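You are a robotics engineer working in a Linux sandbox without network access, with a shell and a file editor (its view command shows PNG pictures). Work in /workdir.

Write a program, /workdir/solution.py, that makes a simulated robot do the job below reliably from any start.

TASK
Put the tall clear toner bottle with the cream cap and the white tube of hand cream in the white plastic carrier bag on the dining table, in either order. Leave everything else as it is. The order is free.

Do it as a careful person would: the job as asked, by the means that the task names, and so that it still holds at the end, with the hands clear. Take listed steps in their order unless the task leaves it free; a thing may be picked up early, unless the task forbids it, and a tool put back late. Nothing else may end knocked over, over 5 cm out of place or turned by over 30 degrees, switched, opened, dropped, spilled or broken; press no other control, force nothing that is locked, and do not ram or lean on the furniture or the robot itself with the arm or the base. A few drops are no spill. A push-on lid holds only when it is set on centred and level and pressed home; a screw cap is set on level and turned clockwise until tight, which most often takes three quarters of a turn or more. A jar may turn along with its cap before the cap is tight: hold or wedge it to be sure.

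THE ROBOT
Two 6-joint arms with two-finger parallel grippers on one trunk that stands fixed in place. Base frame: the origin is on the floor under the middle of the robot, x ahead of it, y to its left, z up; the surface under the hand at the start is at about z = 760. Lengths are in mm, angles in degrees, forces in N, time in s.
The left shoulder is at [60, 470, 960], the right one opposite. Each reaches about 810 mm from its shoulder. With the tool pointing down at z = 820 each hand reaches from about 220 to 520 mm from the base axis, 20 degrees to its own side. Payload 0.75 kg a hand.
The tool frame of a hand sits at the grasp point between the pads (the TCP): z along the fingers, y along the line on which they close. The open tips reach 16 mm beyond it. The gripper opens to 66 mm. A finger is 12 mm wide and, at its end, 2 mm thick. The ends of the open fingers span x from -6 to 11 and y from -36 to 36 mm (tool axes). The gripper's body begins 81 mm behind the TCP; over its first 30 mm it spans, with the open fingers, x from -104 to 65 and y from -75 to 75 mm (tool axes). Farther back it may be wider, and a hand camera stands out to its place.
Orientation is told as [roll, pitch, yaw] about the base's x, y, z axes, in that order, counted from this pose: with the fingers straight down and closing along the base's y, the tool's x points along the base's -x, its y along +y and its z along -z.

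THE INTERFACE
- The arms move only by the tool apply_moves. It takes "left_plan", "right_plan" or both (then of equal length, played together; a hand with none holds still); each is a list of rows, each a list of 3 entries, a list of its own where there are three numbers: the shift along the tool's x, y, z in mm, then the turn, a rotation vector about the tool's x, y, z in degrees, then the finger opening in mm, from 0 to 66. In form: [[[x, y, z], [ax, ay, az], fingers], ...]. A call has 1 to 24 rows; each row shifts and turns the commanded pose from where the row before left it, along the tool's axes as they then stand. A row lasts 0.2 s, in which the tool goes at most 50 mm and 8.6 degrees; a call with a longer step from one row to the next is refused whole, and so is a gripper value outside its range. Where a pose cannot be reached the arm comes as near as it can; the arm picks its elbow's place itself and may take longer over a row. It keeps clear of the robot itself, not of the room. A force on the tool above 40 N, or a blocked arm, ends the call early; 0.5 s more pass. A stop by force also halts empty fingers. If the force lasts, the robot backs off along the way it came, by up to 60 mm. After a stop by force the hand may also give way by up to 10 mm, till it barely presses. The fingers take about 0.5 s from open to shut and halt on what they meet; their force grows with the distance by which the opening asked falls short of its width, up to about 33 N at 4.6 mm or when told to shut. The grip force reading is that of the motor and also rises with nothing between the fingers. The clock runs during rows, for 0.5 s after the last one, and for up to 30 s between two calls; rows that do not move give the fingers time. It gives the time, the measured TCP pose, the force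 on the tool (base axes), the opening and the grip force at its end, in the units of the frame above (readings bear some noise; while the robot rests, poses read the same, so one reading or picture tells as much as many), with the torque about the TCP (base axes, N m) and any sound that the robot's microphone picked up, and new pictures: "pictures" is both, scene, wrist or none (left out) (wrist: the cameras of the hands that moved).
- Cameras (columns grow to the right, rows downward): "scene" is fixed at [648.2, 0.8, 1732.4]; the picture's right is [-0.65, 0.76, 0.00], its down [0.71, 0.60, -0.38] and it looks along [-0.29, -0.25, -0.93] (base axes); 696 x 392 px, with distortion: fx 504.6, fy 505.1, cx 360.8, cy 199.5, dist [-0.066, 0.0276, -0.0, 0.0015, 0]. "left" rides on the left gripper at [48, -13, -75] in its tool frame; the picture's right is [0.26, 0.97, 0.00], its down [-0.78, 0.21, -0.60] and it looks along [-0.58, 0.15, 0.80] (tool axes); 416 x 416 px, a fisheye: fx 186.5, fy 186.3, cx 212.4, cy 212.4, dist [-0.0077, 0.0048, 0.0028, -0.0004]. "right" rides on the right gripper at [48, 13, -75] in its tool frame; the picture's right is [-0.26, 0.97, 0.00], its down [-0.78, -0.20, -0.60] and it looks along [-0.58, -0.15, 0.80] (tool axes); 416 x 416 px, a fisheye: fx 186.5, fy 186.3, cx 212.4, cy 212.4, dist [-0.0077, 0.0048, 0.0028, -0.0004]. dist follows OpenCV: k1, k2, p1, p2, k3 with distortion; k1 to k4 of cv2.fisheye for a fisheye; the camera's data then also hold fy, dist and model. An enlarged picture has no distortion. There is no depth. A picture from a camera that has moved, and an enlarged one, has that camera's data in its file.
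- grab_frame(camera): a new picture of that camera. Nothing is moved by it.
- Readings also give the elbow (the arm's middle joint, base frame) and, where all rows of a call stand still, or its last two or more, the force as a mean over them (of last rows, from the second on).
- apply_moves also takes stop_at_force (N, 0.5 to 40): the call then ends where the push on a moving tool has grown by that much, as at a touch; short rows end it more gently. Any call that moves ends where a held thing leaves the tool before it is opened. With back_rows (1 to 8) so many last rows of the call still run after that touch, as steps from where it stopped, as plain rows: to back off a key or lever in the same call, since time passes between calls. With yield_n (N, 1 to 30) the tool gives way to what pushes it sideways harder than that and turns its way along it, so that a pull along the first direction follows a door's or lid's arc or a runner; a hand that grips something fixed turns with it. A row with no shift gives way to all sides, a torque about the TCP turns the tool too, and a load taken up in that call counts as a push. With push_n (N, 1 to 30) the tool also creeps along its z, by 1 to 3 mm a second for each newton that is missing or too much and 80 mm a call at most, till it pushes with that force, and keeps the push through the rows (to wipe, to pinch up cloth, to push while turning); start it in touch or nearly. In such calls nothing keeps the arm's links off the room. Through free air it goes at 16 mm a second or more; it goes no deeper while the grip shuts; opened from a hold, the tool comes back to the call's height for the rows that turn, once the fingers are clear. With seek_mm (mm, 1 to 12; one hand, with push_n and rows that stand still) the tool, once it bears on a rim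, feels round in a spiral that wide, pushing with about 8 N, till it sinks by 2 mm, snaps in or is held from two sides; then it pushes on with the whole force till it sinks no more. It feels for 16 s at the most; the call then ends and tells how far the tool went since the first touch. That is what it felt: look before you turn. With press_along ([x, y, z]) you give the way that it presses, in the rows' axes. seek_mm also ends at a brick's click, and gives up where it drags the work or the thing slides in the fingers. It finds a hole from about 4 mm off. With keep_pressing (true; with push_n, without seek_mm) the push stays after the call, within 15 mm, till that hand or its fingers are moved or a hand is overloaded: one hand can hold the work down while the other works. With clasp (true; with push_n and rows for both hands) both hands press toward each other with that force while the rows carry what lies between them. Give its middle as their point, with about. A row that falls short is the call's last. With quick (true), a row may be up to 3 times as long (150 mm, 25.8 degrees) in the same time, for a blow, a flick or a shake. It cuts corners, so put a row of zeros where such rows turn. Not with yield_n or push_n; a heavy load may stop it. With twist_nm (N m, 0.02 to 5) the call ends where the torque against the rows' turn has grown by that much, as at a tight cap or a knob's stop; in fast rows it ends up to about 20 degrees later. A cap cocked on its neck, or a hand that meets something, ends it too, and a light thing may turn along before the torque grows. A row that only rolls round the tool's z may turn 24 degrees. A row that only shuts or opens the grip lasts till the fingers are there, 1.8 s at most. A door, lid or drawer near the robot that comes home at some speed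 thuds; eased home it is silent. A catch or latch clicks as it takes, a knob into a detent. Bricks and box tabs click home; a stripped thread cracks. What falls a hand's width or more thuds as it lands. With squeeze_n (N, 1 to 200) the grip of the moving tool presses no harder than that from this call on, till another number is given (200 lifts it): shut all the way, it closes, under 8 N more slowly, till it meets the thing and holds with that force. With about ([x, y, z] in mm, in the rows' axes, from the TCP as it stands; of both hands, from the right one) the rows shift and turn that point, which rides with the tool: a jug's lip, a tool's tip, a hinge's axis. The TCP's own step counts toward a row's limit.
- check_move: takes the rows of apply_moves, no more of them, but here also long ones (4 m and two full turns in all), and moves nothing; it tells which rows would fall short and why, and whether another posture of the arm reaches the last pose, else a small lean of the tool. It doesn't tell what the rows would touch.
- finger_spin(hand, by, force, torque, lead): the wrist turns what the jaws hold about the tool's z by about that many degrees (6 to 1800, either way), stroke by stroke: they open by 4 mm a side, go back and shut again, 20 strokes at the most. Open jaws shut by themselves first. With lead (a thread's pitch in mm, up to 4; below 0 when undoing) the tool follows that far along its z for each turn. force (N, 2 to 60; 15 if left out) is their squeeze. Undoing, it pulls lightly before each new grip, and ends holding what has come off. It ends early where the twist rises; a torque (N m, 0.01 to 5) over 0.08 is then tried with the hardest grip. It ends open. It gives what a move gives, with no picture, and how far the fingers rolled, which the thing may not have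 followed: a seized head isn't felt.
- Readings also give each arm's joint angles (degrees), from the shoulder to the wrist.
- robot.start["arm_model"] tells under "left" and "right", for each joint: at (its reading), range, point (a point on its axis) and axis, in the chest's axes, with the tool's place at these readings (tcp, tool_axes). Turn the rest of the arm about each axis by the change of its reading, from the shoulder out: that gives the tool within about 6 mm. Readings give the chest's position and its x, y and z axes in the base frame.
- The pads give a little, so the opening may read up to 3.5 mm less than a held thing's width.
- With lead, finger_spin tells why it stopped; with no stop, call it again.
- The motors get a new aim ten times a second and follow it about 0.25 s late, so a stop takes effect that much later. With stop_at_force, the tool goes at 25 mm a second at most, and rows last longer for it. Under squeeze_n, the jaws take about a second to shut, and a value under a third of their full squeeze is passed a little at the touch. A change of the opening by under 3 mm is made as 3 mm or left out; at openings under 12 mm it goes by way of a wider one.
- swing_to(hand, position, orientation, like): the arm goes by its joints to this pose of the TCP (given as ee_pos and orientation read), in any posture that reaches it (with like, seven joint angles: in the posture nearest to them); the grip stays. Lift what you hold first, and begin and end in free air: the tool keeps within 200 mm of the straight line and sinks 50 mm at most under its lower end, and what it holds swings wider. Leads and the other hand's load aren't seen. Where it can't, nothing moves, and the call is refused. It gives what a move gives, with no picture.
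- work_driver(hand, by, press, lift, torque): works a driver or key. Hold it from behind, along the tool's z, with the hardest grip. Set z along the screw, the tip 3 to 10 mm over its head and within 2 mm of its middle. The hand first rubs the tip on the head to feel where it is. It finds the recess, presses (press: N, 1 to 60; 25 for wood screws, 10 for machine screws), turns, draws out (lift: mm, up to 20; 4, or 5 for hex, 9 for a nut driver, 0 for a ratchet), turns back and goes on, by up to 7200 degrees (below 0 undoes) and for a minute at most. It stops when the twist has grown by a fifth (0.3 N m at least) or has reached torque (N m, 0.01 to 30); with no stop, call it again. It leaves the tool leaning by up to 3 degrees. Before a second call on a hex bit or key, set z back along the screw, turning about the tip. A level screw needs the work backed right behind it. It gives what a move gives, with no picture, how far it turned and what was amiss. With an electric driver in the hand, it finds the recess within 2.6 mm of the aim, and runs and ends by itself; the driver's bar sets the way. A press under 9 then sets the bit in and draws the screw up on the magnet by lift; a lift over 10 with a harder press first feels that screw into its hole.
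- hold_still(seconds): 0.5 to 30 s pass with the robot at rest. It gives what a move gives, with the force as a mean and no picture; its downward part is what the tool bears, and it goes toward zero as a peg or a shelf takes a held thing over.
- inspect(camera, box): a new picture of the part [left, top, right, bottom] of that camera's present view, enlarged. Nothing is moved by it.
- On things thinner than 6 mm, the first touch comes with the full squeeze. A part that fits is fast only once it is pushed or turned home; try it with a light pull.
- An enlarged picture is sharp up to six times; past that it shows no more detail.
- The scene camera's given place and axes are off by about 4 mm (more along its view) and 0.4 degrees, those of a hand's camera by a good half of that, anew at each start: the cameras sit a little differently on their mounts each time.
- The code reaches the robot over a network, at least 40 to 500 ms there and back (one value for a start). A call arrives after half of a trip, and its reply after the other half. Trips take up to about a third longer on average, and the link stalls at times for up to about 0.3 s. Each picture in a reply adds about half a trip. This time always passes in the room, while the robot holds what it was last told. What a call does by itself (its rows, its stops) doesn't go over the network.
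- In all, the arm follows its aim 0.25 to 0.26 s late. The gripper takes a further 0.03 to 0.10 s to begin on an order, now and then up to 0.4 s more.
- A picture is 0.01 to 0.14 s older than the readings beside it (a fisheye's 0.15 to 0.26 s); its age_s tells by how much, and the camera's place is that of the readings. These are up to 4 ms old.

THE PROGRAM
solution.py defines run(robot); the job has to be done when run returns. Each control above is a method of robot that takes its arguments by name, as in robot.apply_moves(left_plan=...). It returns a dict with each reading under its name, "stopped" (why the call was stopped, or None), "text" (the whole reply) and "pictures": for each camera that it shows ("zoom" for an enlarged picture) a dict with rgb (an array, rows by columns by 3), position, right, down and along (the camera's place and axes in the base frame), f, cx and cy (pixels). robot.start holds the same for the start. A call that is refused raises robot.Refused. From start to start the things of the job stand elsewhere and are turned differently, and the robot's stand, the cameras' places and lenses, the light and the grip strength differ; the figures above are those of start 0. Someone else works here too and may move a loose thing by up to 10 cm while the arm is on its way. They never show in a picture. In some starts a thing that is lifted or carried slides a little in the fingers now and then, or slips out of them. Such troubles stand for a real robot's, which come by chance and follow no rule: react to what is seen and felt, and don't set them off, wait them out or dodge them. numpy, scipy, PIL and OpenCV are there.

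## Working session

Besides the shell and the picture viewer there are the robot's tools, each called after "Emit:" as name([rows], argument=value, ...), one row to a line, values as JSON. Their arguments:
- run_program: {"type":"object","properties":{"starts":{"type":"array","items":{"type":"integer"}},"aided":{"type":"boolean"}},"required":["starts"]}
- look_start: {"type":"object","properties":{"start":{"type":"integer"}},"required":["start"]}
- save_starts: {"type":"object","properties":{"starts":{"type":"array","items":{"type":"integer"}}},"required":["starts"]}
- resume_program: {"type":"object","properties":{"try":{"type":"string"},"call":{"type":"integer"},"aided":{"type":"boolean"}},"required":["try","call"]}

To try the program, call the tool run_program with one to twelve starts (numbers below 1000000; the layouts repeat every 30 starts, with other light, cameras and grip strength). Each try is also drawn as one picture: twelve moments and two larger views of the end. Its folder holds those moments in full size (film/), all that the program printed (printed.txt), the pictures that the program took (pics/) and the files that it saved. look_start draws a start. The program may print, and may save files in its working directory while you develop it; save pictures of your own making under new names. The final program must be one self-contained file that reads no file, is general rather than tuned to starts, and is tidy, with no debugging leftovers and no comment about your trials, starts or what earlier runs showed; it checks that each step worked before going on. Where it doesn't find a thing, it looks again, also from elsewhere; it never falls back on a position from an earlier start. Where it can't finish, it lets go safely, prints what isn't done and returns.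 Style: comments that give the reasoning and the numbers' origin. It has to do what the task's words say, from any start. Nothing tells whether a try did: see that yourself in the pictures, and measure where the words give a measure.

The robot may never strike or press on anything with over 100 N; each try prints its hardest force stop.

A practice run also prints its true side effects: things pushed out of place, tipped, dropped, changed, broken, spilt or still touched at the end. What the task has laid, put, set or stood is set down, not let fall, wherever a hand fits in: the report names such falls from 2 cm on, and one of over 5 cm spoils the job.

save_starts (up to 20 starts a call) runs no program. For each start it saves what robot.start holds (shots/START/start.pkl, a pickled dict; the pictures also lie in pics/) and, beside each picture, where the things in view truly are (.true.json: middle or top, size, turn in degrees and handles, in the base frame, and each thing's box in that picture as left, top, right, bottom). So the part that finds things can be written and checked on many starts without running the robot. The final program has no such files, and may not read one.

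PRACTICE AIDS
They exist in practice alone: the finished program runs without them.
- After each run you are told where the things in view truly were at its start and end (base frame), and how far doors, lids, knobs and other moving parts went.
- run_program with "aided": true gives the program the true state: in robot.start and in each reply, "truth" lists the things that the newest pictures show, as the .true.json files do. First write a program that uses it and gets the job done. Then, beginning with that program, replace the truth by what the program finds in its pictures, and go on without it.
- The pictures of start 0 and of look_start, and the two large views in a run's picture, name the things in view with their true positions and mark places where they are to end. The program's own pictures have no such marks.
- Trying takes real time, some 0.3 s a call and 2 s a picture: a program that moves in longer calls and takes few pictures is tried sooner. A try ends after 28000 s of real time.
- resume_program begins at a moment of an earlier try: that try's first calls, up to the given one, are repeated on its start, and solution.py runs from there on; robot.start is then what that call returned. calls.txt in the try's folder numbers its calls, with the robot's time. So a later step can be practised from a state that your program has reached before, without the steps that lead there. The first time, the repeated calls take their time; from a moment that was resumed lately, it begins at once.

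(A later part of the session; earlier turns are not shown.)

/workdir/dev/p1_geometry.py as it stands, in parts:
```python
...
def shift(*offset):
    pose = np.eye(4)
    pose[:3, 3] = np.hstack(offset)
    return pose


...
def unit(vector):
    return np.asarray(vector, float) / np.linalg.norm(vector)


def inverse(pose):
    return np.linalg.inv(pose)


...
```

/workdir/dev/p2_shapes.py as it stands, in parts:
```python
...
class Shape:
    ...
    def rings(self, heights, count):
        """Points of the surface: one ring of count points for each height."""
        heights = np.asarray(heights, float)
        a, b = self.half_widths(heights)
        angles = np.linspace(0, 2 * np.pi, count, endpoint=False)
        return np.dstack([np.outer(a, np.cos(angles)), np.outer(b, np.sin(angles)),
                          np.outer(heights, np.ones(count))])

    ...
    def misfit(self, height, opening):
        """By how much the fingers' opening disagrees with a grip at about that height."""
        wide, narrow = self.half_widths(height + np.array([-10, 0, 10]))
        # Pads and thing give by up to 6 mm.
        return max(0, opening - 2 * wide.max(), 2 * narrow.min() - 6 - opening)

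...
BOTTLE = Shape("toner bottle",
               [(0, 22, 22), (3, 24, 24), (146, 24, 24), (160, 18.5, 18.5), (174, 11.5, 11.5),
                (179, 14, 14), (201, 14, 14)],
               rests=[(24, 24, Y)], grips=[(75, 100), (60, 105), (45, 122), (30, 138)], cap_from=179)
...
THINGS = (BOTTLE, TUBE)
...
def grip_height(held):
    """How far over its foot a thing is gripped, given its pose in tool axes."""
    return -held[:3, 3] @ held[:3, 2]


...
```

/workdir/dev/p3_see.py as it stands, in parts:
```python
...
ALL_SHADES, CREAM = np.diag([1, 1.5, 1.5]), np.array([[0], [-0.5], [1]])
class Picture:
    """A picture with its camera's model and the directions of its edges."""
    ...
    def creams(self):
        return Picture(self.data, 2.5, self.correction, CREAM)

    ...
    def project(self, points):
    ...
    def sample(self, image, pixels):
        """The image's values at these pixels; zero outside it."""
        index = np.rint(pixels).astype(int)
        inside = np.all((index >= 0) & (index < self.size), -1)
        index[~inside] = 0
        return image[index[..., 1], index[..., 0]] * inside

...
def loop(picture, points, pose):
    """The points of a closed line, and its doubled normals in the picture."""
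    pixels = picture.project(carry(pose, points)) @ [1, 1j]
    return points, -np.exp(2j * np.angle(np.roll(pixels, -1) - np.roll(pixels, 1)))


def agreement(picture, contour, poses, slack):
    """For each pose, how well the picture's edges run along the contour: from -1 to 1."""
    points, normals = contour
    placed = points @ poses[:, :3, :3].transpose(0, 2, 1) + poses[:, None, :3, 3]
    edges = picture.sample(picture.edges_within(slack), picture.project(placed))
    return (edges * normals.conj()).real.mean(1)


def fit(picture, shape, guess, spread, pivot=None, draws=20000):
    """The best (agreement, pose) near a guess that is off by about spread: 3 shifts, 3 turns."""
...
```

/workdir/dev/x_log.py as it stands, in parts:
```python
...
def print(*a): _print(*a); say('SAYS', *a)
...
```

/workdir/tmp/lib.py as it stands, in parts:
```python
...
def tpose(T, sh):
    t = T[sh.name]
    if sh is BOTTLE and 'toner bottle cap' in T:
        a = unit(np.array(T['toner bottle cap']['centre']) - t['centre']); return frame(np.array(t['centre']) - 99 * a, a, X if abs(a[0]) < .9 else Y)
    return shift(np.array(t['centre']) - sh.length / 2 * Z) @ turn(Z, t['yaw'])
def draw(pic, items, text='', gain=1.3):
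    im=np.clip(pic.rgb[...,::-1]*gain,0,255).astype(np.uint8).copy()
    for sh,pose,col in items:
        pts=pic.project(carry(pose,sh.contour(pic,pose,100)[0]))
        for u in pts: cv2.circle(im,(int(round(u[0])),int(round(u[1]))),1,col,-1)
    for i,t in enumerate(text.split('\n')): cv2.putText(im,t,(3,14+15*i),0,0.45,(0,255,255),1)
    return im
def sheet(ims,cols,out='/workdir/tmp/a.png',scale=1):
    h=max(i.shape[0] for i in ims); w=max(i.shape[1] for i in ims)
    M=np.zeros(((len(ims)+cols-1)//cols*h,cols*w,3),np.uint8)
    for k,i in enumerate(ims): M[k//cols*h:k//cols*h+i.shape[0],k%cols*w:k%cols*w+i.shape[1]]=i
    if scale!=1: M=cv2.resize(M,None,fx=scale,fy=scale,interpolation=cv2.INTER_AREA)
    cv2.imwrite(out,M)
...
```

View /workdir/runs/026_start272/film.png

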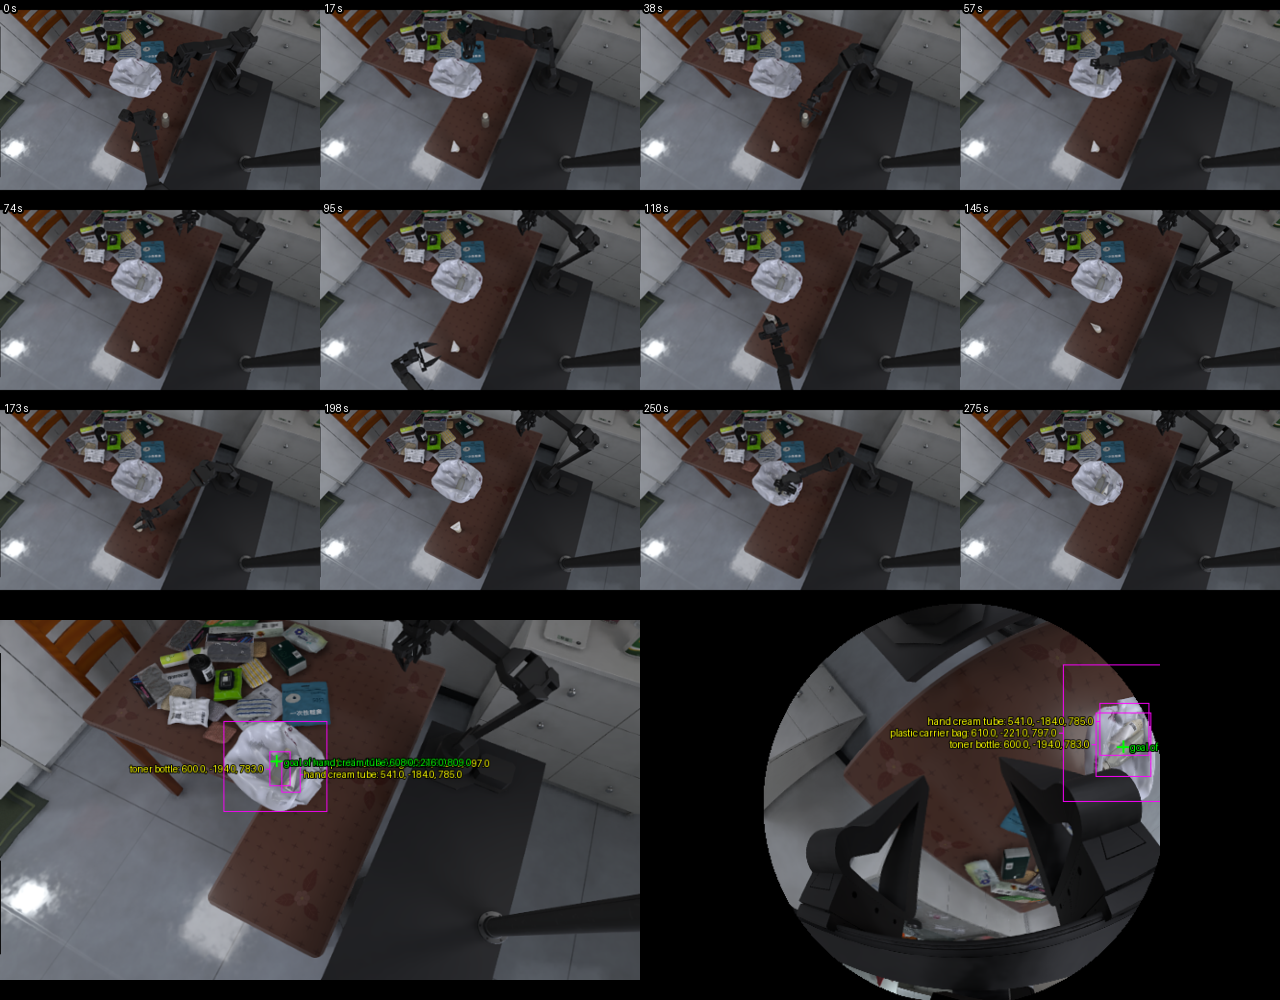

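```bash
cd /workdir; cat > tmp/t11.py <<'E'
exec(open('/workdir/tmp/lib.py').read())
B='plastic carrier bag'
for f in sorted(sum([glob.glob(f'runs/{p}_start*/log.pkl') for p in sys.argv[1:]],[])):
    L=pickle.load(open(f,'rb')); C=[c for c in L['calls'] if B in c[6]]
    if not C: continue
    b0=np.array(C[0][6][B]['centre']); out=''; prev=None
    segs=[]; cur=None
    for c in C:
        inlay='lay_in_bag' in c[1] and 'carry_to' not in c[1]
        if inlay:
            if cur is None: cur=[]; segs.append(cur)
            cur.append(c)
        else: cur=None
    for seg in segs:
        pre=[c for c in seg if 'let_go' not in c[1]]
        if not pre: continue
        c=pre[-1]; T=c[6]
        sh=min((s for s in THINGS if s.name in T),key=lambda s:np.linalg.norm(np.array(T[s.name]['centre'])-c[4][:3,3]))
        e=seg[-1][6]
        out+=f" | {sh.name[:3]} at rel {(np.array(T[sh.name]['centre'])-b0)[:2].round().astype(int)} bag {(np.array(T[B]['centre'])-b0)[:2].round().astype(int)} -> {(np.array(e[B]['centre'])-b0)[:2].round().astype(int)}"
    print(f[5:-8].ljust(13),'end %2.0f'%np.linalg.norm((np.array(C[-1][6][B]['centre'])-b0)[:2]),out)
E
python3 tmp/t11.py 017 018 019 026; grep -c . runs/026_start272/log.txt; grep -n "check_gr" runs/026_start272/log.txt | head -14
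```

```text
017_start16   end 19  | ton at rel [-43  32] bag [-2  6] -> [-15   3] | han at rel [-94  25] bag [-16   4] -> [-19   4]
017_start19   end 18  | ton at rel [-43  28] bag [-3 -3] -> [-7 -1] | han at rel [-88  19] bag [-13  -3] -> [-17  -5]
017_start2    end 19  | ton at rel [-47  43] bag [-5 18] -> [-9 17]
017_start21   end 15  | ton at rel [-50  36] bag [0 7] -> [-3 11] | han at rel [-91  38] bag [-5 11] -> [-13   7]
017_start25   end 125  | han at rel [-82  11] bag [-16  14] -> [-29   9] | ton at rel [-88  42] bag [-55 119] -> [-62 109]
017_start26   end 29  | han at rel [-78  13] bag [-8  3] -> [-16   1] | ton at rel [-67  37] bag [-26   8] -> [-28   7]
017_start27   end 13  | ton at rel [-44  30] bag [2 1] -> [-12   0] | han at rel [-88  11] bag [-13   2] -> [-13   1]
017_start28   end  9  | ton at rel [-42  27] bag [0 0] -> [-6  5] | han at rel [-90  23] bag [-9  3] -> [-8  4]
017_start3    end 23  | ton at rel [-47  34] bag [1 6] -> [-8  4] | han at rel [-93  27] bag [-16   5] -> [-22   6]
017_start4    end 139  | han at rel [-77  13] bag [-11   3] -> [-21  -5] | ton at rel [-75  63] bag [-42 131] -> [-27 135]
017_start7    end 40  | han at rel [-79  15] bag [-1  0] -> [-16  -5] | ton at rel [-66  20] bag [-26 -10] -> [-38 -13]
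017_start9    end  0 
018_start16   end 13  | ton at rel [-44  25] bag [-1  2] -> [-11   0] | han at rel [-85  11] bag [-6  5] -> [-13   2]
018_start2    end  8  | ton at rel [-46  36] bag [-1  5] -> [-6  5] | han at rel [-89  31] bag [-4  7] -> [-6  5]
018_start25   end 30  | ton at rel [-53  24] bag [-2  6] -> [-12   1] | han at rel [-100   15] bag [-23  -3] -> [-30  -4]
018_start4    end 28  | ton at rel [-47  22] bag [-4 -1] -> [-16  -4] | han at rel [-92   5] bag [-20  -5] -> [-27  -7]
018_start7    end  0 
018_start9    end  9  | ton at rel [-43  35] bag [1 5] -> [-7  4] | han at rel [-83  33] bag [-6  5] -> [-7  6]
019_start0    end  0 
019_start5    end 12  | ton at rel [-49  24] bag [0 1] -> [-4  4] | han at rel [-90  21] bag [-5  4] -> [-12  -1]
019_start9    end  8  | ton at rel [-47  36] bag [2 4] -> [-14   0] | han at rel [-90  29] bag [-9  3] -> [-7  3]
026_start101  end 12  | ton at rel [-47  34] bag [1 5] -> [-6  7] | han at rel [-86  35] bag [-5  6] -> [-12   3]
026_start118  end 17  | ton at rel [-49  34] bag [-1  5] -> [-7  8] | han at rel [-87  23] bag [-5 11] -> [-14  10]
026_start227  end  8  | ton at rel [-51  27] bag [-3 -1] -> [-6 -1] | han at rel [-92  20] bag [-6  1] -> [-8  0]
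026_start236  end  8  | ton at rel [-47  35] bag [0 4] -> [-2  6] | han at rel [-90  31] bag [-2  9] -> [-2  8]
026_start267  end 24  | ton at rel [-51  26] bag [ 1 -3] -> [-12  -9] | han at rel [-97   3] bag [-22  -7] -> [-22 -10]
026_start272  end 43  | ton at rel [-49  60] bag [-7 21] -> [-22  13] | han at rel [-102   63] bag [-34  26] -> [-34  26]
321
41:     fit pick/check_gr ton 0.17 moved [1 -1 0] s 99 off [2 -1 -5] ang 18 err [-8 5 24]
42:     fit pick/check_gr ton 0.20 moved [2 -1 1] s 120 off [1 -1 -4] ang 17 err [-8 6 3]
43:     fit pick/check_gr ton 0.17 moved [-7 0 -2] s 131 off [2 -1 -7] ang 20 err [-9 5 -8]
44:     fit pick/check_gr ton 0.13 moved [-20 0 -4] s 138 off [2 -1 -5] ang 18 err [-9 7 -15]
45:     fit pick/check_gr ton 0.09 moved [-1 1 1] s 178 off [1 1 -3] ang 15 err [-10 7 -55]
46:     fit pick/check_gr ton 0.08 moved [8 1 6] s 207 off [2 1 -6] ang 18 err [-10 9 -84]
51:     fit carry_to/check_gr ton 0.23 moved [7 -1 0] s 105 off [2 -2 -7] ang 20 err [-5 -15 7]
52:     fit carry_to/check_gr ton 0.24 moved [2 -1 0] s 121 off [2 -2 -5] ang 17 err [-7 -3 -4]
53:     fit carry_to/check_gr ton 0.24 moved [-1 -1 -1] s 138 off [2 -2 -5] ang 17 err [-9 9 -14]
54:     fit carry_to/check_gr ton 0.22 moved [-13 -1 -6] s 145 off [3 -2 -7] ang 20 err [-10 15 -18]
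55:     fit carry_to/check_gr ton 0.11 moved [-9 -1 -4] s 169 off [2 -1 -7] ang 19 err [-13 33 -34]
56:     fit carry_to/check_gr ton 0.12 moved [4 -1 0] s 203 off [2 -2 -5] ang 18 err [-18 59 -56]
108:     fit pick/check_gr han 0.42 moved [-1 -4 -3] s 57 off [2 -3 -4] ang 18 err [-10 6 0]
109:     fit pick/check_gr han 0.31 moved [0 -2 0] s 79 off [1 -2 -2] ang 17 err [-10 4 -22]
```

```bash
cd /workdir; cat > tmp/v12.py <<'E'
exec(open('/workdir/tmp/lib.py').read())
ims=[]
for r in sys.argv[1:]:
    L=pickle.load(open(f'runs/{r}/log.pkl','rb')); seen=set()
    for who,name,d,guess,spread,kw,score,pose,T,ap,w in L['fits']:
        if who[-1]!='check_grip' or name!=BOTTLE.name or id(d['rgb']) in seen: continue
        seen.add(id(d['rgb']))
        pic=Picture(d,1.8)
        s=-(inverse(ap)@tpose(T,BOTTLE))[:3,3]@(inverse(ap)@tpose(T,BOTTLE))[:3,2] if 'toner bottle' in T else 0
        ims.append(draw(pic,[],f'{r} {who[-2]} true s {s:.0f} fit {grip_height(pose):.0f}',1.5))
sheet(ims[:8],4)
E
python3 tmp/v12.py 026_start272 026_start101 026_start118 026_start236
```

```text
(no output)
```

View /workdir/tmp/a.png

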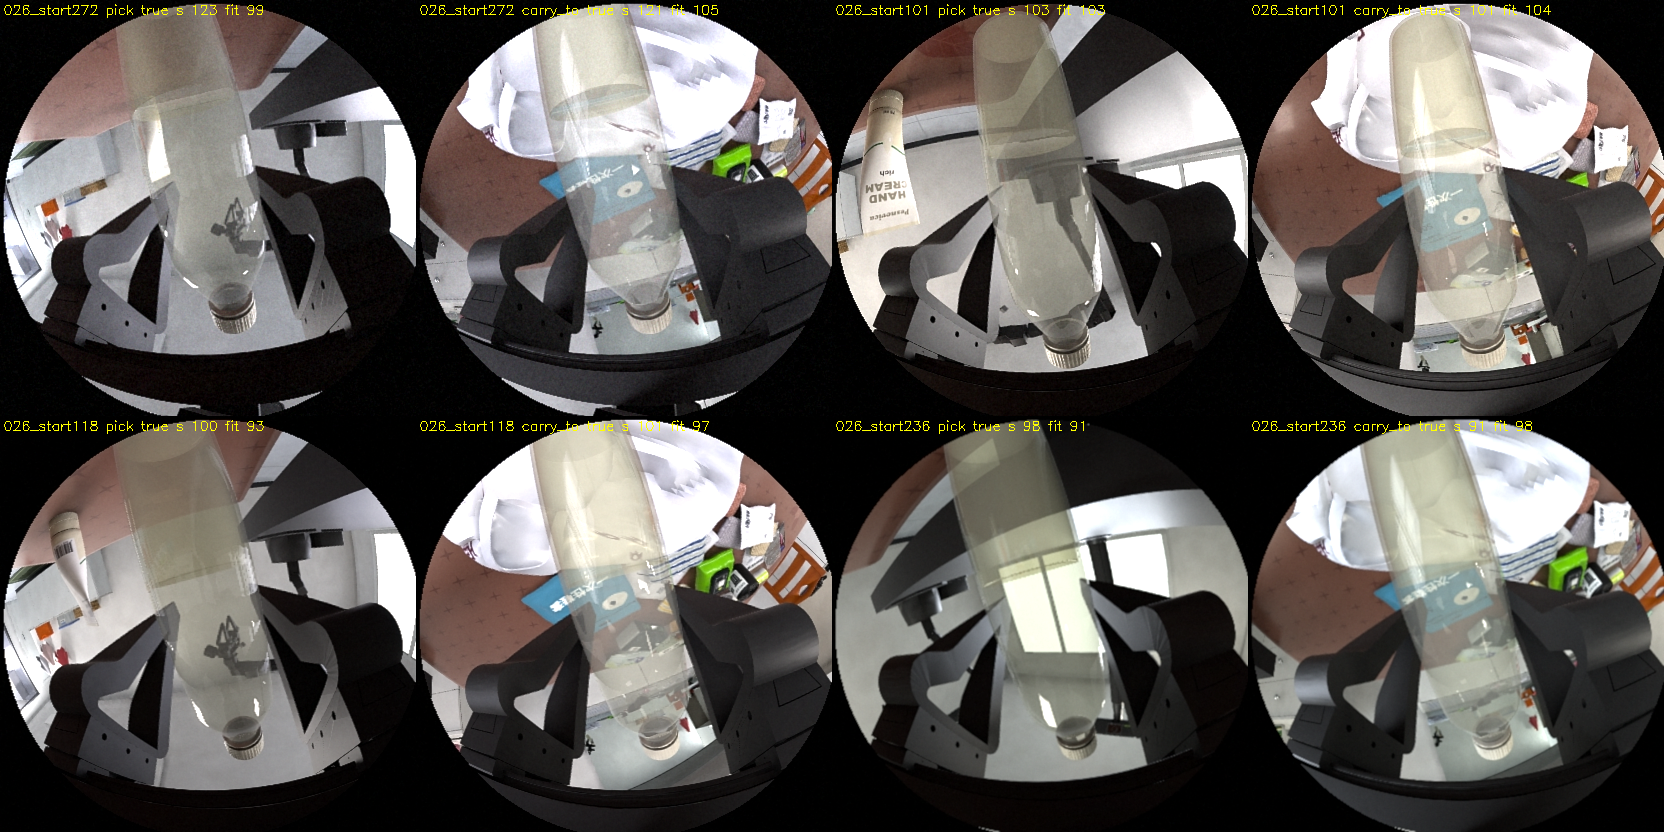

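```bash
cd /workdir; cat > tmp/g7.py <<'E'
exec(open('/workdir/tmp/lib.py').read())
# collect in-hand pictures of the bottle with truth
D=[]
for f in sorted(glob.glob('runs/01[4-9]_start*/log.pkl')+glob.glob('runs/026*/log.pkl')):
    L=pickle.load(open(f,'rb')); seen={}
    for e in L['fits']:
        if len(e)<11: continue
        who,name,d,guess,spread,kw,score,pose,T,ap,w=e
        if who[-1]!='check_grip' or name!=BOTTLE.name or 'toner bottle cap' not in T or w<15: continue
        if id(d['rgb']) in seen: seen[id(d['rgb'])]['fits'].append((score,pose)); continue
        true=inverse(ap)@tpose(T,BOTTLE)
        if np.linalg.norm(true[:3,3]+grip_height(true)*true[:3,2])>30: continue
        seen[id(d['rgb'])]=dict(run=f[5:-8],who=who[-2],d=d,guess=guess,true=true,w=w,fits=[(score,pose)]); D.append(seen[id(d['rgb'])])
pickle.dump(D,open('tmp/inb.pkl','wb')); print(len(D))
for e in D:
    pic=Picture(e['d'],1.8); score,pose=max(e['fits'],key=first)
    hs=np.arange(30,120,1.5); r=[]
    for h in hs:
        ring=BOTTLE.rings([h],40)[0]*[.95,.95,1]; r.append(agreement(pic,loop(pic,ring,pose),pose[None],2)[0])
    k=int(np.argmax(r))
    print(e['run'],e['who'][:5],'w',e['w'],'true s %.0f'%grip_height(e['true']),'fit s %.0f (%.2f)'%(grip_height(pose),score),'level %.0f (%.2f)'%(hs[k],r[k]),'level if true %.0f'%(hs[k]+grip_height(e['true'])-grip_height(pose)))
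E
python3 tmp/g7.py
```

```text
96
014_start15 pick w 42.4 true s 101 fit s 107 (0.35) level 80 (0.08) level if true 73
014_start15 recov w 42.4 true s 101 fit s 107 (0.37) level 80 (0.07) level if true 74
014_start15 recov w 42.4 true s 101 fit s 107 (0.36) level 78 (0.07) level if true 73
014_start15 recov w 42.4 true s 101 fit s 107 (0.37) level 80 (0.07) level if true 74
014_start15 recov w 42.4 true s 101 fit s 103 (0.36) level 75 (0.07) level if true 73
014_start15 recov w 42.4 true s 101 fit s 105 (0.36) level 78 (0.07) level if true 74
014_start15 recov w 42.4 true s 100 fit s 106 (0.37) level 78 (0.07) level if true 72
014_start15 recov w 42.4 true s 100 fit s 103 (0.37) level 76 (0.07) level if true 73
014_start17 pick w 44.8 true s 106 fit s 103 (0.41) level 33 (0.10) level if true 36
014_start17 recov w 44.8 true s 106 fit s 101 (0.40) level 30 (0.10) level if true 35
014_start17 stand w 44.8 true s 108 fit s 106 (0.30) level 76 (0.12) level if true 78
014_start17 pick w 44.8 true s 101 fit s 101 (0.28) level 60 (0.08) level if true 60
014_start17 lay_i w 44.8 true s 105 fit s 104 (0.27) level 78 (0.09) level if true 79
014_start20 pick w 45.0 true s 96 fit s 89 (0.32) level 69 (0.10) level if true 75
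014_start20 recov w 44.8 true s 95 fit s 82 (0.39) level 75 (0.19) level if true 88
014_start20 recov w 44.8 true s 94 fit s 81 (0.41) level 76 (0.19) level if true 89
014_start20 recov w 44.8 true s 94 fit s 80 (0.42) level 75 (0.18) level if true 89
014_start20 stand w 43.5 true s 97 fit s 77 (0.40) level 75 (0.26) level if true 94
014_start20 pick w 42.6 true s 98 fit s 92 (0.27) level 36 (0.08) level if true 42
014_start20 lay_i w 42.6 true s 106 fit s 86 (0.36) level 88 (0.16) level if true 109
014_start7 pick w 42.4 true s 95 fit s 90 (0.33) level 94 (0.14) level if true 100
014_start7 lay_i w 41.6 true s 103 fit s 84 (0.41) level 90 (0.14) level if true 109
015_start11 pick w 44.9 true s 98 fit s 101 (0.32) level 76 (0.17) level if true 74
015_start11 lay_i w 44.9 true s 107 fit s 101 (0.34) level 75 (0.16) level if true 81
015_start15 pick w 42.9 true s 98 fit s 103 (0.34) level 76 (0.09) level if true 72
015_start15 lay_i w 42.9 true s 102 fit s 104 (0.33) level 76 (0.14) level if true 75
015_start17 pick w 44.8 true s 104 fit s 103 (0.41) level 30 (0.10) level if true 31
015_start17 lay_i w 44.8 true s 113 fit s 107 (0.25) level 88 (0.14) level if true 95
015_start20 pick w 45.1 true s 97 fit s 95 (0.30) level 70 (0.10) level if true 72
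015_start20 stand w 45.1 true s 101 fit s 96 (0.32) level 105 (0.22) level if true 110
015_start20 pick w 42.6 true s 98 fit s 93 (0.24) level 94 (0.13) level if true 100
015_start20 lay_i w 42.4 true s 107 fit s 93 (0.30) level 100 (0.16) level if true 114
015_start4 pick w 42.2 true s 100 fit s 99 (0.18) level 105 (0.13) level if true 106
015_start4 lay_i w 42.2 true s 92 fit s 90 (0.19) level 93 (0.13) level if true 95
015_start7 pick w 42.6 true s 96 fit s 92 (0.27) level 98 (0.15) level if true 101
015_start7 lay_i w 40.1 true s 158 fit s 152 (0.26) level 72 (0.20) level if true 77
015_start7 recov w 40.1 true s 158 fit s 152 (0.37) level 72 (0.20) level if true 78
017_start16 pick w 42.3 true s 99 fit s 96 (0.22) level 100 (0.07) level if true 103
017_start16 carry w 42.0 true s 101 fit s 99 (0.23) level 98 (0.11) level if true 100
017_start19 pick w 42.2 true s 103 fit s 103 (0.25) level 64 (0.09) level if true 64
017_start19 carry w 42.2 true s 101 fit s 102 (0.28) level 74 (0.15) level if true 73
017_start2 pick w 42.7 true s 102 fit s 97 (0.33) level 100 (0.10) level if true 106
017_start2 carry w 42.2 true s 105 fit s 99 (0.35) level 104 (0.19) level if true 110
017_start21 pick w 41.4 true s 98 fit s 93 (0.28) level 96 (0.08) level if true 101
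017_start21 carry w 41.1 true s 98 fit s 94 (0.31) level 99 (0.13) level if true 103
017_start25 pick w 42.0 true s 99 fit s 88 (0.30) level 117 (0.09) level if true 127
017_start25 carry w 42.0 true s 97 fit s 94 (0.31) level 102 (0.12) level if true 105
017_start26 pick w 44.6 true s 104 fit s 105 (0.41) level 76 (0.29) level if true 76
017_start26 carry w 44.6 true s 108 fit s 106 (0.36) level 86 (0.15) level if true 88
017_start27 pick w 41.5 true s 98 fit s 95 (0.19) level 105 (0.07) level if true 108
017_start27 carry w 40.5 true s 99 fit s 95 (0.23) level 96 (0.09) level if true 101
017_start28 pick w 42.3 true s 99 fit s 93 (0.23) level 118 (0.08) level if true 124
017_start28 carry w 42.3 true s 96 fit s 99 (0.28) level 104 (0.17) level if true 100
017_start3 pick w 41.0 true s 99 fit s 91 (0.16) level 98 (0.09) level if true 106
017_start3 carry w 41.0 true s 107 fit s 98 (0.22) level 104 (0.18) level if true 113
017_start4 pick w 39.4 true s 134 fit s 129 (0.14) level 105 (0.08) level if true 109
017_start4 carry w 38.8 true s 125 fit s 139 (0.16) level 108 (0.09) level if true 94
017_start7 pick w 42.8 true s 98 fit s 90 (0.29) level 96 (0.12) level if true 104
017_start7 carry w 42.6 true s 105 fit s 96 (0.36) level 102 (0.23) level if true 112
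018_start16 pick w 40.8 true s 141 fit s 135 (0.24) level 70 (0.18) level if true 77
018_start16 recov w 40.8 true s 141 fit s 135 (0.27) level 70 (0.17) level if true 77
018_start16 pick w 42.9 true s 98 fit s 97 (0.26) level 102 (0.07) level if true 103
018_start16 carry w 42.9 true s 97 fit s 101 (0.29) level 106 (0.10) level if true 102
018_start2 pick w 42.2 true s 102 fit s 97 (0.42) level 102 (0.08) level if true 107
018_start2 carry w 41.8 true s 101 fit s 98 (0.44) level 74 (0.17) level if true 77
018_start25 pick w 42.0 true s 96 fit s 90 (0.36) level 93 (0.12) level if true 99
018_start25 carry w 42.0 true s 94 fit s 90 (0.39) level 98 (0.18) level if true 101
018_start4 pick w 42.8 true s 99 fit s 97 (0.23) level 106 (0.09) level if true 108
018_start4 carry w 42.2 true s 92 fit s 114 (0.22) level 116 (0.11) level if true 94
018_start7 pick w 43.9 true s 101 fit s 105 (0.39) level 44 (0.11) level if true 40
018_start9 pick w 42.2 true s 100 fit s 99 (0.20) level 102 (0.09) level if true 104
018_start9 carry w 40.8 true s 101 fit s 113 (0.27) level 84 (0.09) level if true 72
019_start0 pick w 44.9 true s 103 fit s 105 (0.41) level 80 (0.09) level if true 77
019_start5 pick w 44.1 true s 100 fit s 103 (0.38) level 76 (0.13) level if true 74
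019_start5 pick w 44.1 true s 99 fit s 99 (0.62) level 118 (0.10) level if true 119
019_start5 carry w 44.1 true s 96 fit s 100 (0.38) level 82 (0.08) level if true 78
019_start9 pick w 42.0 true s 139 fit s 139 (0.20) level 74 (0.08) level if true 74
019_start9 recov w 42.0 true s 139 fit s 138 (0.20) level 74 (0.09) level if true 74
019_start9 pick w 42.0 true s 100 fit s 99 (0.20) level 106 (0.05) level if true 107
019_start9 pick w 42.8 true s 106 fit s 96 (0.47) level 76 (0.17) level if true 87
019_start9 carry w 42.5 true s 111 fit s 99 (0.33) level 102 (0.22) level if true 114
019_start9 pick w 41.8 true s 99 fit s 97 (0.23) level 105 (0.05) level if true 107
019_start9 carry w 40.5 true s 100 fit s 105 (0.27) level 78 (0.10) level if true 73
026_start101 pick w 43.3 true s 103 fit s 103 (0.34) level 75 (0.12) level if true 75
026_start101 carry w 43.3 true s 101 fit s 104 (0.37) level 86 (0.13) level if true 82
026_start118 pick w 42.1 true s 100 fit s 93 (0.36) level 99 (0.16) level if true 106
026_start118 carry w 42.1 true s 101 fit s 97 (0.38) level 104 (0.23) level if true 107
026_start227 pick w 44.3 true s 108 fit s 104 (0.45) level 63 (0.13) level if true 67
026_start227 carry w 44.3 true s 105 fit s 106 (0.43) level 90 (0.22) level if true 89
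026_start236 pick w 41.9 true s 98 fit s 91 (0.41) level 62 (0.28) level if true 68
026_start236 carry w 41.9 true s 91 fit s 98 (0.40) level 106 (0.18) level if true 99
026_start267 pick w 43.1 true s 97 fit s 92 (0.25) level 96 (0.09) level if true 100
026_start267 carry w 41.5 true s 104 fit s 102 (0.37) level 98 (0.11) level if true 99
026_start267 carry w 41.5 true s 105 fit s 101 (0.34) level 70 (0.15) level if true 74
026_start272 pick w 40.8 true s 123 fit s 120 (0.20) level 108 (0.05) level if true 111
026_start272 carry w 40.8 true s 121 fit s 138 (0.24) level 90 (0.10) level if true 73
```

```bash
cd /workdir; cat > tmp/g8.py <<'E'
exec(open('/workdir/tmp/lib.py').read())
D=pickle.load(open('tmp/inb.pkl','rb')); D=[e for e in D if not (e['run'].startswith('014') and e['who'].startswith('recov'))]
strips=[]
for e in D:
    pic=Picture(e['d'],1.8); score,pose=max(e['fits'],key=first)
    pose=pose@shift(0,0,grip_height(pose)-grip_height(e['true']))
    hs=np.arange(0,200,1.); ys=np.arange(-30,30,2.)
    ax=pose[:3,2]; view=unit(np.cross(ax,pic.eye-pose[:3,3]))
    P=pose[:3,3]+hs[:,None,None]*ax+ys[None,:,None]*view
    px=pic.project(P)
    rgb=pic.sample(pic.rgb[...,0],px),pic.sample(pic.rgb[...,1],px),pic.sample(pic.rgb[...,2],px)
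    cream=pic.sample((pic.shades@CREAM)[...,0]-np.median((pic.shades@CREAM)[...,0]),px)
    a=np.clip(np.dstack(rgb[::-1])*1.4,0,255).astype(np.uint8); b=np.repeat(np.clip(60+cream*700,0,255).astype(np.uint8)[...,None],3,2)
    s=np.vstack([a,b]); s[75,:4]=s[275,:4]=(0,0,255); strips.append(s)
sheet(strips,43,scale=1.25)
E
python3 tmp/g8.py
```

```text
(no output)
```

View /workdir/tmp/a.png

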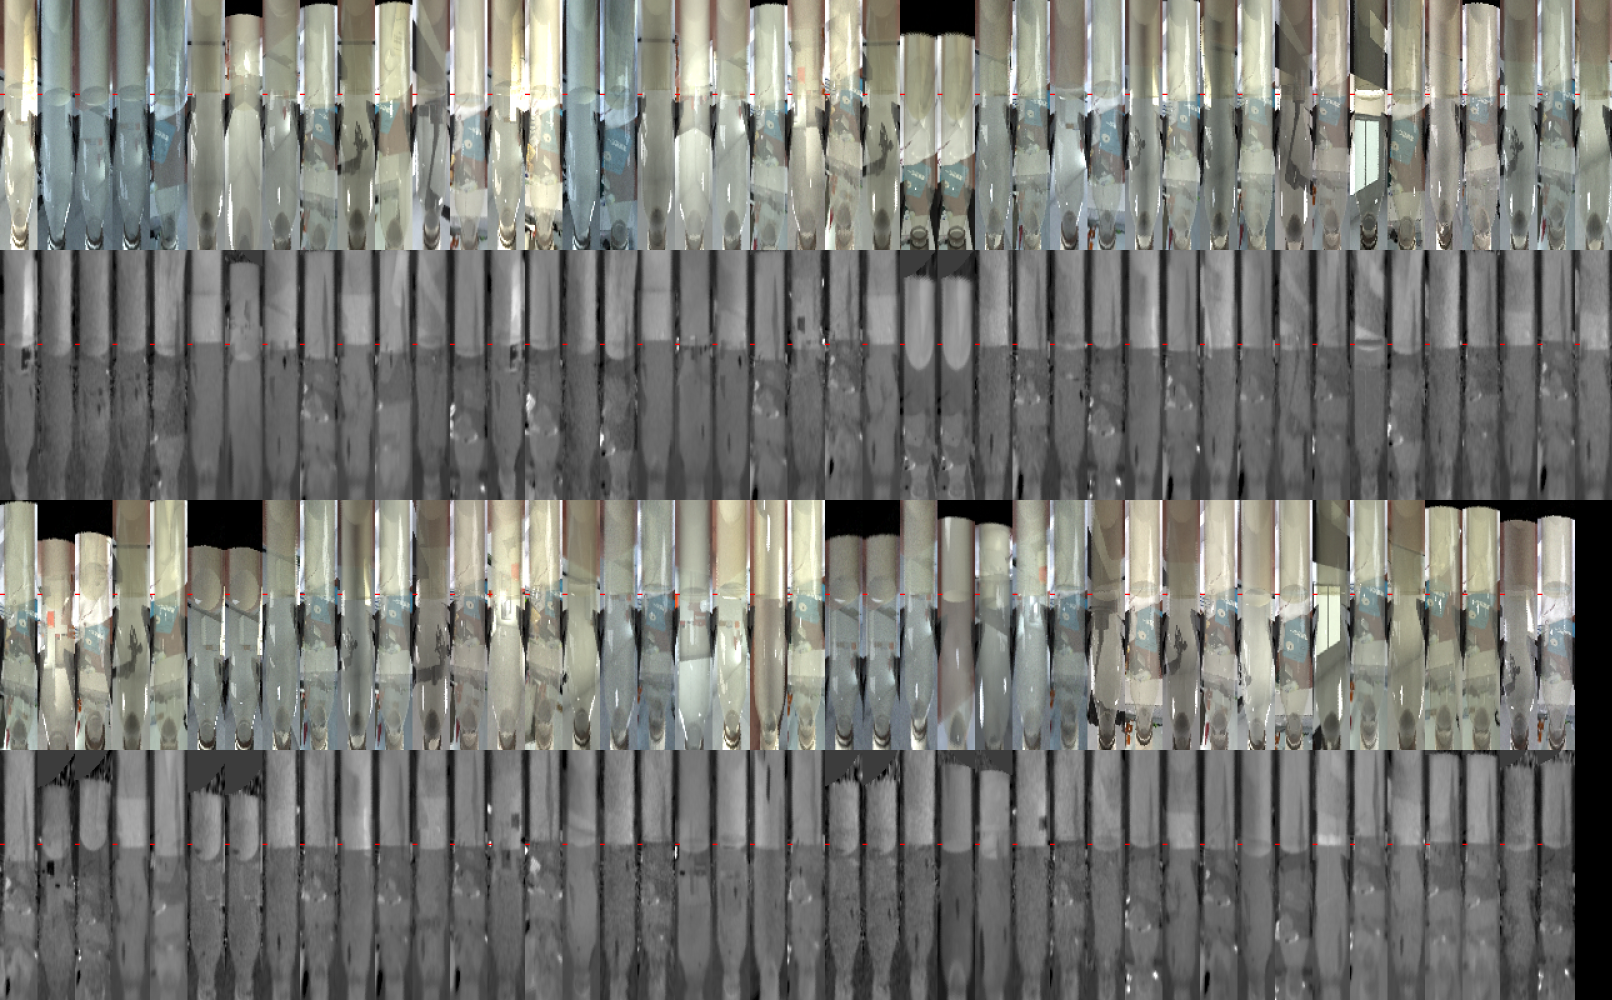

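```bash
cd /workdir; cat > tmp/g9.py <<'E'
exec(open('/workdir/tmp/lib.py').read())
import copy
D=pickle.load(open('tmp/inb.pkl','rb')); D=[e for e in D if not (e['run'].startswith('014') and e['who'].startswith('recov'))]
def variant(level,share):
    s=copy.copy(BOTTLE); s.parts=BOTTLE.parts+([(BOTTLE.rings(np.linspace(level-30,level,5),36)*[.95,.95,1],share)] if level else []); return s
def measure(e,shape,pic,pen):
    g=e['guess']; res=[]
    for slid in np.arange(0,max(1,shape.length-grip_height(g)),20):
        sc,h=fit(pic,shape,g@shift(0,0,-slid),[8,1.5,6,1,8,1.5],pivot=np.zeros(3),draws=3000)
        res.append((sc-pen*bool(slid)-shape.misfit(grip_height(h),e['w'])/100,h))
    return max(res,key=first),sorted([r[0] for r in res if abs(grip_height(r[1])-grip_height(e['true']))>15]+[0])[-1]
name=sys.argv[1]
shape,mk={'base':(variant(0,0),lambda d:Picture(d,1.8)),'cream':(variant(76,.5),lambda d:Picture(d,1.8).creams())}[name]
errs=[]
for e in D[::1]:
    (sc,h),other=measure(e,shape,mk(e['d']),0.03); err=grip_height(h)-grip_height(e['true']); errs.append(err)
    print(e['run'],e['who'][:5],'true %.0f err %.0f score %.2f other %.2f ang %.0f'%(grip_height(e['true']),err,sc,other,np.degrees(np.arccos(min(1,h[:3,2]@e['true'][:3,2])))),flush=True)
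errs=np.array(errs); print(name,'mean %.1f sd %.1f'%(errs.mean(),errs.std()),np.sort(np.abs(errs))[-8:])
E
(python3 tmp/g9.py base > tmp/g9a.out 2>&1 &) ; timeout 570 python3 tmp/g9.py cream > tmp/g9b.out 2>&1; paste <(cut -c1-75 tmp/g9a.out) <(cut -d' ' -f5- tmp/g9b.out)
```

```text
014_start15 pick true 101 err 6 score 0.39 other 0.23 ang 3	err 4 score 0.42 other 0.25 ang 3
014_start17 pick true 106 err -4 score 0.51 other 0.32 ang 1	err -2 score 0.29 other 0.21 ang 1
014_start17 stand true 108 err -1 score 0.38 other 0.16 ang 0	err -2 score 0.29 other 0.20 ang 1
014_start17 pick true 101 err 0 score 0.36 other 0.23 ang 1	err 1 score 0.28 other 0.21 ang 2
014_start17 lay_i true 105 err -1 score 0.35 other 0.23 ang 1	err -3 score 0.37 other 0.22 ang 1
014_start20 pick true 96 err -1 score 0.32 other 0.16 ang 4	err 3 score 0.54 other 0.33 ang 4
014_start20 stand true 97 err -17 score 0.34 other 0.34 ang 6	err -1 score 0.34 other 0.24 ang 7
014_start20 pick true 98 err -6 score 0.31 other 0.21 ang 2	err -2 score 0.42 other 0.27 ang 2
014_start20 lay_i true 106 err -13 score 0.40 other 0.23 ang 1	err -10 score 0.39 other 0.27 ang 3
014_start7 pick true 95 err -5 score 0.36 other 0.24 ang 2	err 2 score 0.43 other 0.30 ang 1
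014_start7 lay_i true 103 err -6 score 0.46 other 0.28 ang 1	err -5 score 0.40 other 0.27 ang 3
015_start11 pick true 98 err 0 score 0.39 other 0.34 ang 2	err 2 score 0.52 other 0.33 ang 2
015_start11 lay_i true 107 err -6 score 0.39 other 0.27 ang 3	err -5 score 0.55 other 0.35 ang 3
015_start15 pick true 98 err 9 score 0.41 other 0.29 ang 3	err 5 score 0.42 other 0.25 ang 3
015_start15 lay_i true 102 err -3 score 0.37 other 0.25 ang 3	err 2 score 0.47 other 0.33 ang 3
015_start17 pick true 104 err -1 score 0.52 other 0.32 ang 2	err -1 score 0.28 other 0.21 ang 2
015_start17 lay_i true 113 err -6 score 0.35 other 0.14 ang 1	err -3 score 0.33 other 0.22 ang 2
015_start20 pick true 97 err -1 score 0.36 other 0.19 ang 3	err 4 score 0.54 other 0.31 ang 3
015_start20 stand true 101 err 1 score 0.36 other 0.25 ang 6	err 1 score 0.46 other 0.25 ang 7
015_start20 pick true 98 err -5 score 0.32 other 0.19 ang 2	err -3 score 0.41 other 0.25 ang 2
015_start20 lay_i true 107 err -13 score 0.37 other 0.27 ang 1	err -11 score 0.39 other 0.27 ang 2
015_start4 pick true 100 err -1 score 0.23 other 0.15 ang 1	err -2 score 0.19 other 0.12 ang 2
015_start4 lay_i true 92 err 6 score 0.27 other 0.17 ang 1	err 5 score 0.24 other 0.20 ang 2
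015_start7 pick true 96 err -4 score 0.35 other 0.24 ang 1	err 2 score 0.43 other 0.30 ang 1
015_start7 lay_i true 158 err -6 score 0.33 other 0.18 ang 1	err -2 score 0.29 other 0.19 ang 1
015_start7 recov true 158 err -6 score 0.42 other 0.08 ang 1	err -2 score 0.39 other 0.06 ang 2
017_start16 pick true 99 err -0 score 0.26 other 0.15 ang 4	err -1 score 0.36 other 0.19 ang 4
017_start16 carry true 101 err -2 score 0.32 other 0.20 ang 5	err -2 score 0.31 other 0.20 ang 5
017_start19 pick true 103 err 0 score 0.33 other 0.22 ang 1	err 3 score 0.38 other 0.24 ang 2
017_start19 carry true 101 err 0 score 0.36 other 0.26 ang 1	err 4 score 0.40 other 0.27 ang 2
017_start2 pick true 102 err -3 score 0.43 other 0.29 ang 1	err -2 score 0.49 other 0.33 ang 1
017_start2 carry true 105 err -7 score 0.43 other 0.28 ang 3	err -4 score 0.45 other 0.33 ang 3
017_start21 pick true 98 err -2 score 0.35 other 0.22 ang 2	err -2 score 0.39 other 0.20 ang 2
017_start21 carry true 98 err -4 score 0.38 other 0.14 ang 2	err -1 score 0.41 other 0.26 ang 2
017_start25 pick true 99 err -10 score 0.37 other 0.28 ang 2	err -3 score 0.32 other 0.27 ang 3
017_start25 carry true 97 err -1 score 0.39 other 0.27 ang 2	err -0 score 0.38 other 0.26 ang 2
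017_start26 pick true 104 err 2 score 0.48 other 0.28 ang 1	err 5 score 0.45 other 0.25 ang 1
017_start26 carry true 108 err -3 score 0.43 other 0.27 ang 0	err -2 score 0.47 other 0.27 ang 0
017_start27 pick true 98 err 2 score 0.26 other 0.16 ang 1	err -0 score 0.24 other 0.13 ang 1
017_start27 carry true 99 err -5 score 0.29 other 0.16 ang 1	err -1 score 0.24 other 0.16 ang 1
017_start28 pick true 99 err -7 score 0.29 other 0.21 ang 1	err 1 score 0.37 other 0.24 ang 1
017_start28 carry true 96 err 5 score 0.33 other 0.26 ang 2	err 4 score 0.36 other 0.28 ang 2
017_start3 pick true 99 err -9 score 0.20 other 0.13 ang 1	err -2 score 0.27 other 0.13 ang 2
017_start3 carry true 107 err -10 score 0.31 other 0.10 ang 2	err -11 score 0.26 other 0.20 ang 2
017_start4 pick true 134 err -32 score 0.17 other 0.17 ang 3	err -2 score 0.11 other 0.09 ang 2
017_start4 carry true 125 err 1 score 0.21 other 0.00 ang 2	err 7 score 0.12 other 0.06 ang 1
017_start7 pick true 98 err -6 score 0.36 other 0.27 ang 1	err -0 score 0.44 other 0.30 ang 2
017_start7 carry true 105 err -7 score 0.45 other 0.30 ang 1	err -8 score 0.38 other 0.26 ang 2
018_start16 pick true 141 err -6 score 0.20 other 0.16 ang 3	err -1 score 0.25 other 0.15 ang 4
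018_start16 recov true 141 err -6 score 0.26 other 0.00 ang 4	err -0 score 0.31 other 0.11 ang 3
018_start16 pick true 98 err -1 score 0.26 other 0.16 ang 2	err -1 score 0.37 other 0.20 ang 3
018_start16 carry true 97 err 4 score 0.29 other 0.20 ang 3	err 0 score 0.30 other 0.20 ang 3
018_start2 pick true 102 err -5 score 0.42 other 0.29 ang 1	err -3 score 0.48 other 0.26 ang 1
018_start2 carry true 101 err -3 score 0.44 other 0.21 ang 2	err -0 score 0.47 other 0.32 ang 2
018_start25 pick true 96 err -6 score 0.36 other 0.25 ang 2	err 0 score 0.38 other 0.28 ang 1
018_start25 carry true 94 err -3 score 0.39 other 0.28 ang 2	err 2 score 0.38 other 0.29 ang 4
018_start4 pick true 99 err -2 score 0.23 other 0.17 ang 2	err -3 score 0.25 other 0.16 ang 2
018_start4 carry true 92 err 15 score 0.22 other 0.19 ang 2	err 5 score 0.22 other 0.17 ang 2
018_start7 pick true 101 err 4 score 0.39 other 0.33 ang 0	err 5 score 0.50 other 0.36 ang 1
018_start9 pick true 100 err -2 score 0.20 other 0.12 ang 2	err 1 score 0.29 other 0.16 ang 3
018_start9 carry true 101 err 4 score 0.26 other 0.17 ang 2	err 5 score 0.24 other 0.13 ang 3
019_start0 pick true 103 err 2 score 0.41 other 0.37 ang 4	err -2 score 0.53 other 0.31 ang 3
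019_start5 pick true 100 err 2 score 0.38 other 0.26 ang 1	err 2 score 0.52 other 0.33 ang 1
019_start5 pick true 99 err -1 score 0.62 other 0.33 ang 1	err -1 score 0.53 other 0.37 ang 1
019_start5 carry true 96 err 5 score 0.38 other 0.25 ang 2	err 2 score 0.41 other 0.26 ang 2
019_start9 pick true 139 err -0 score 0.17 other 0.16 ang 2	err 2 score 0.24 other 0.15 ang 2
019_start9 recov true 139 err -0 score 0.20 other 0.06 ang 2	err 2 score 0.29 other 0.08 ang 3
019_start9 pick true 100 err -1 score 0.20 other 0.12 ang 5	err 2 score 0.30 other 0.17 ang 3
019_start9 pick true 106 err -10 score 0.47 other 0.25 ang 3	err 0 score 0.52 other 0.21 ang 1
019_start9 carry true 111 err -12 score 0.33 other 0.23 ang 1	err -6 score 0.38 other 0.21 ang 3
019_start9 pick true 99 err -2 score 0.23 other 0.14 ang 1	err -1 score 0.25 other 0.14 ang 2
019_start9 carry true 100 err 5 score 0.25 other 0.16 ang 2	err 6 score 0.22 other 0.13 ang 2
026_start101 pick true 103 err -0 score 0.34 other 0.20 ang 2	err 1 score 0.40 other 0.30 ang 2
026_start101 carry true 101 err 3 score 0.37 other 0.30 ang 2	err 3 score 0.42 other 0.31 ang 1
026_start118 pick true 100 err -7 score 0.36 other 0.21 ang 1	err -2 score 0.37 other 0.26 ang 1
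026_start118 carry true 101 err -3 score 0.38 other 0.30 ang 1	err -2 score 0.37 other 0.30 ang 2
026_start227 pick true 108 err -4 score 0.45 other 0.07 ang 2	err -3 score 0.55 other 0.34 ang 2
026_start227 carry true 105 err 1 score 0.43 other 0.32 ang 1	err -1 score 0.51 other 0.34 ang 1
026_start236 pick true 98 err -7 score 0.41 other 0.30 ang 1	err 1 score 0.47 other 0.27 ang 2
026_start236 carry true 91 err 7 score 0.40 other 0.28 ang 1	err 7 score 0.34 other 0.29 ang 3
026_start267 pick true 97 err -4 score 0.25 other 0.16 ang 0	err 0 score 0.28 other 0.18 ang 2
026_start267 carry true 104 err -2 score 0.37 other 0.28 ang 0	err 3 score 0.27 other 0.17 ang 3
026_start267 carry true 105 err -4 score 0.34 other 0.26 ang 0	err 2 score 0.30 other 0.20 ang 2
026_start272 pick true 123 err -24 score 0.16 other 0.16 ang 2	err 0 score 0.16 other 0.10 ang 2
026_start272 carry true 121 err -15 score 0.22 other 0.22 ang 3	err -7 score 0.20 other 0.14 ang 6
base mean -3.1 sd 6.6 [11.9 12.9 13.  14.5 15.4 17.2 24.2 32.5]	3.6 [ 5.8  6.9  7.1  7.2  8.3 10.1 10.7 11.4]
```

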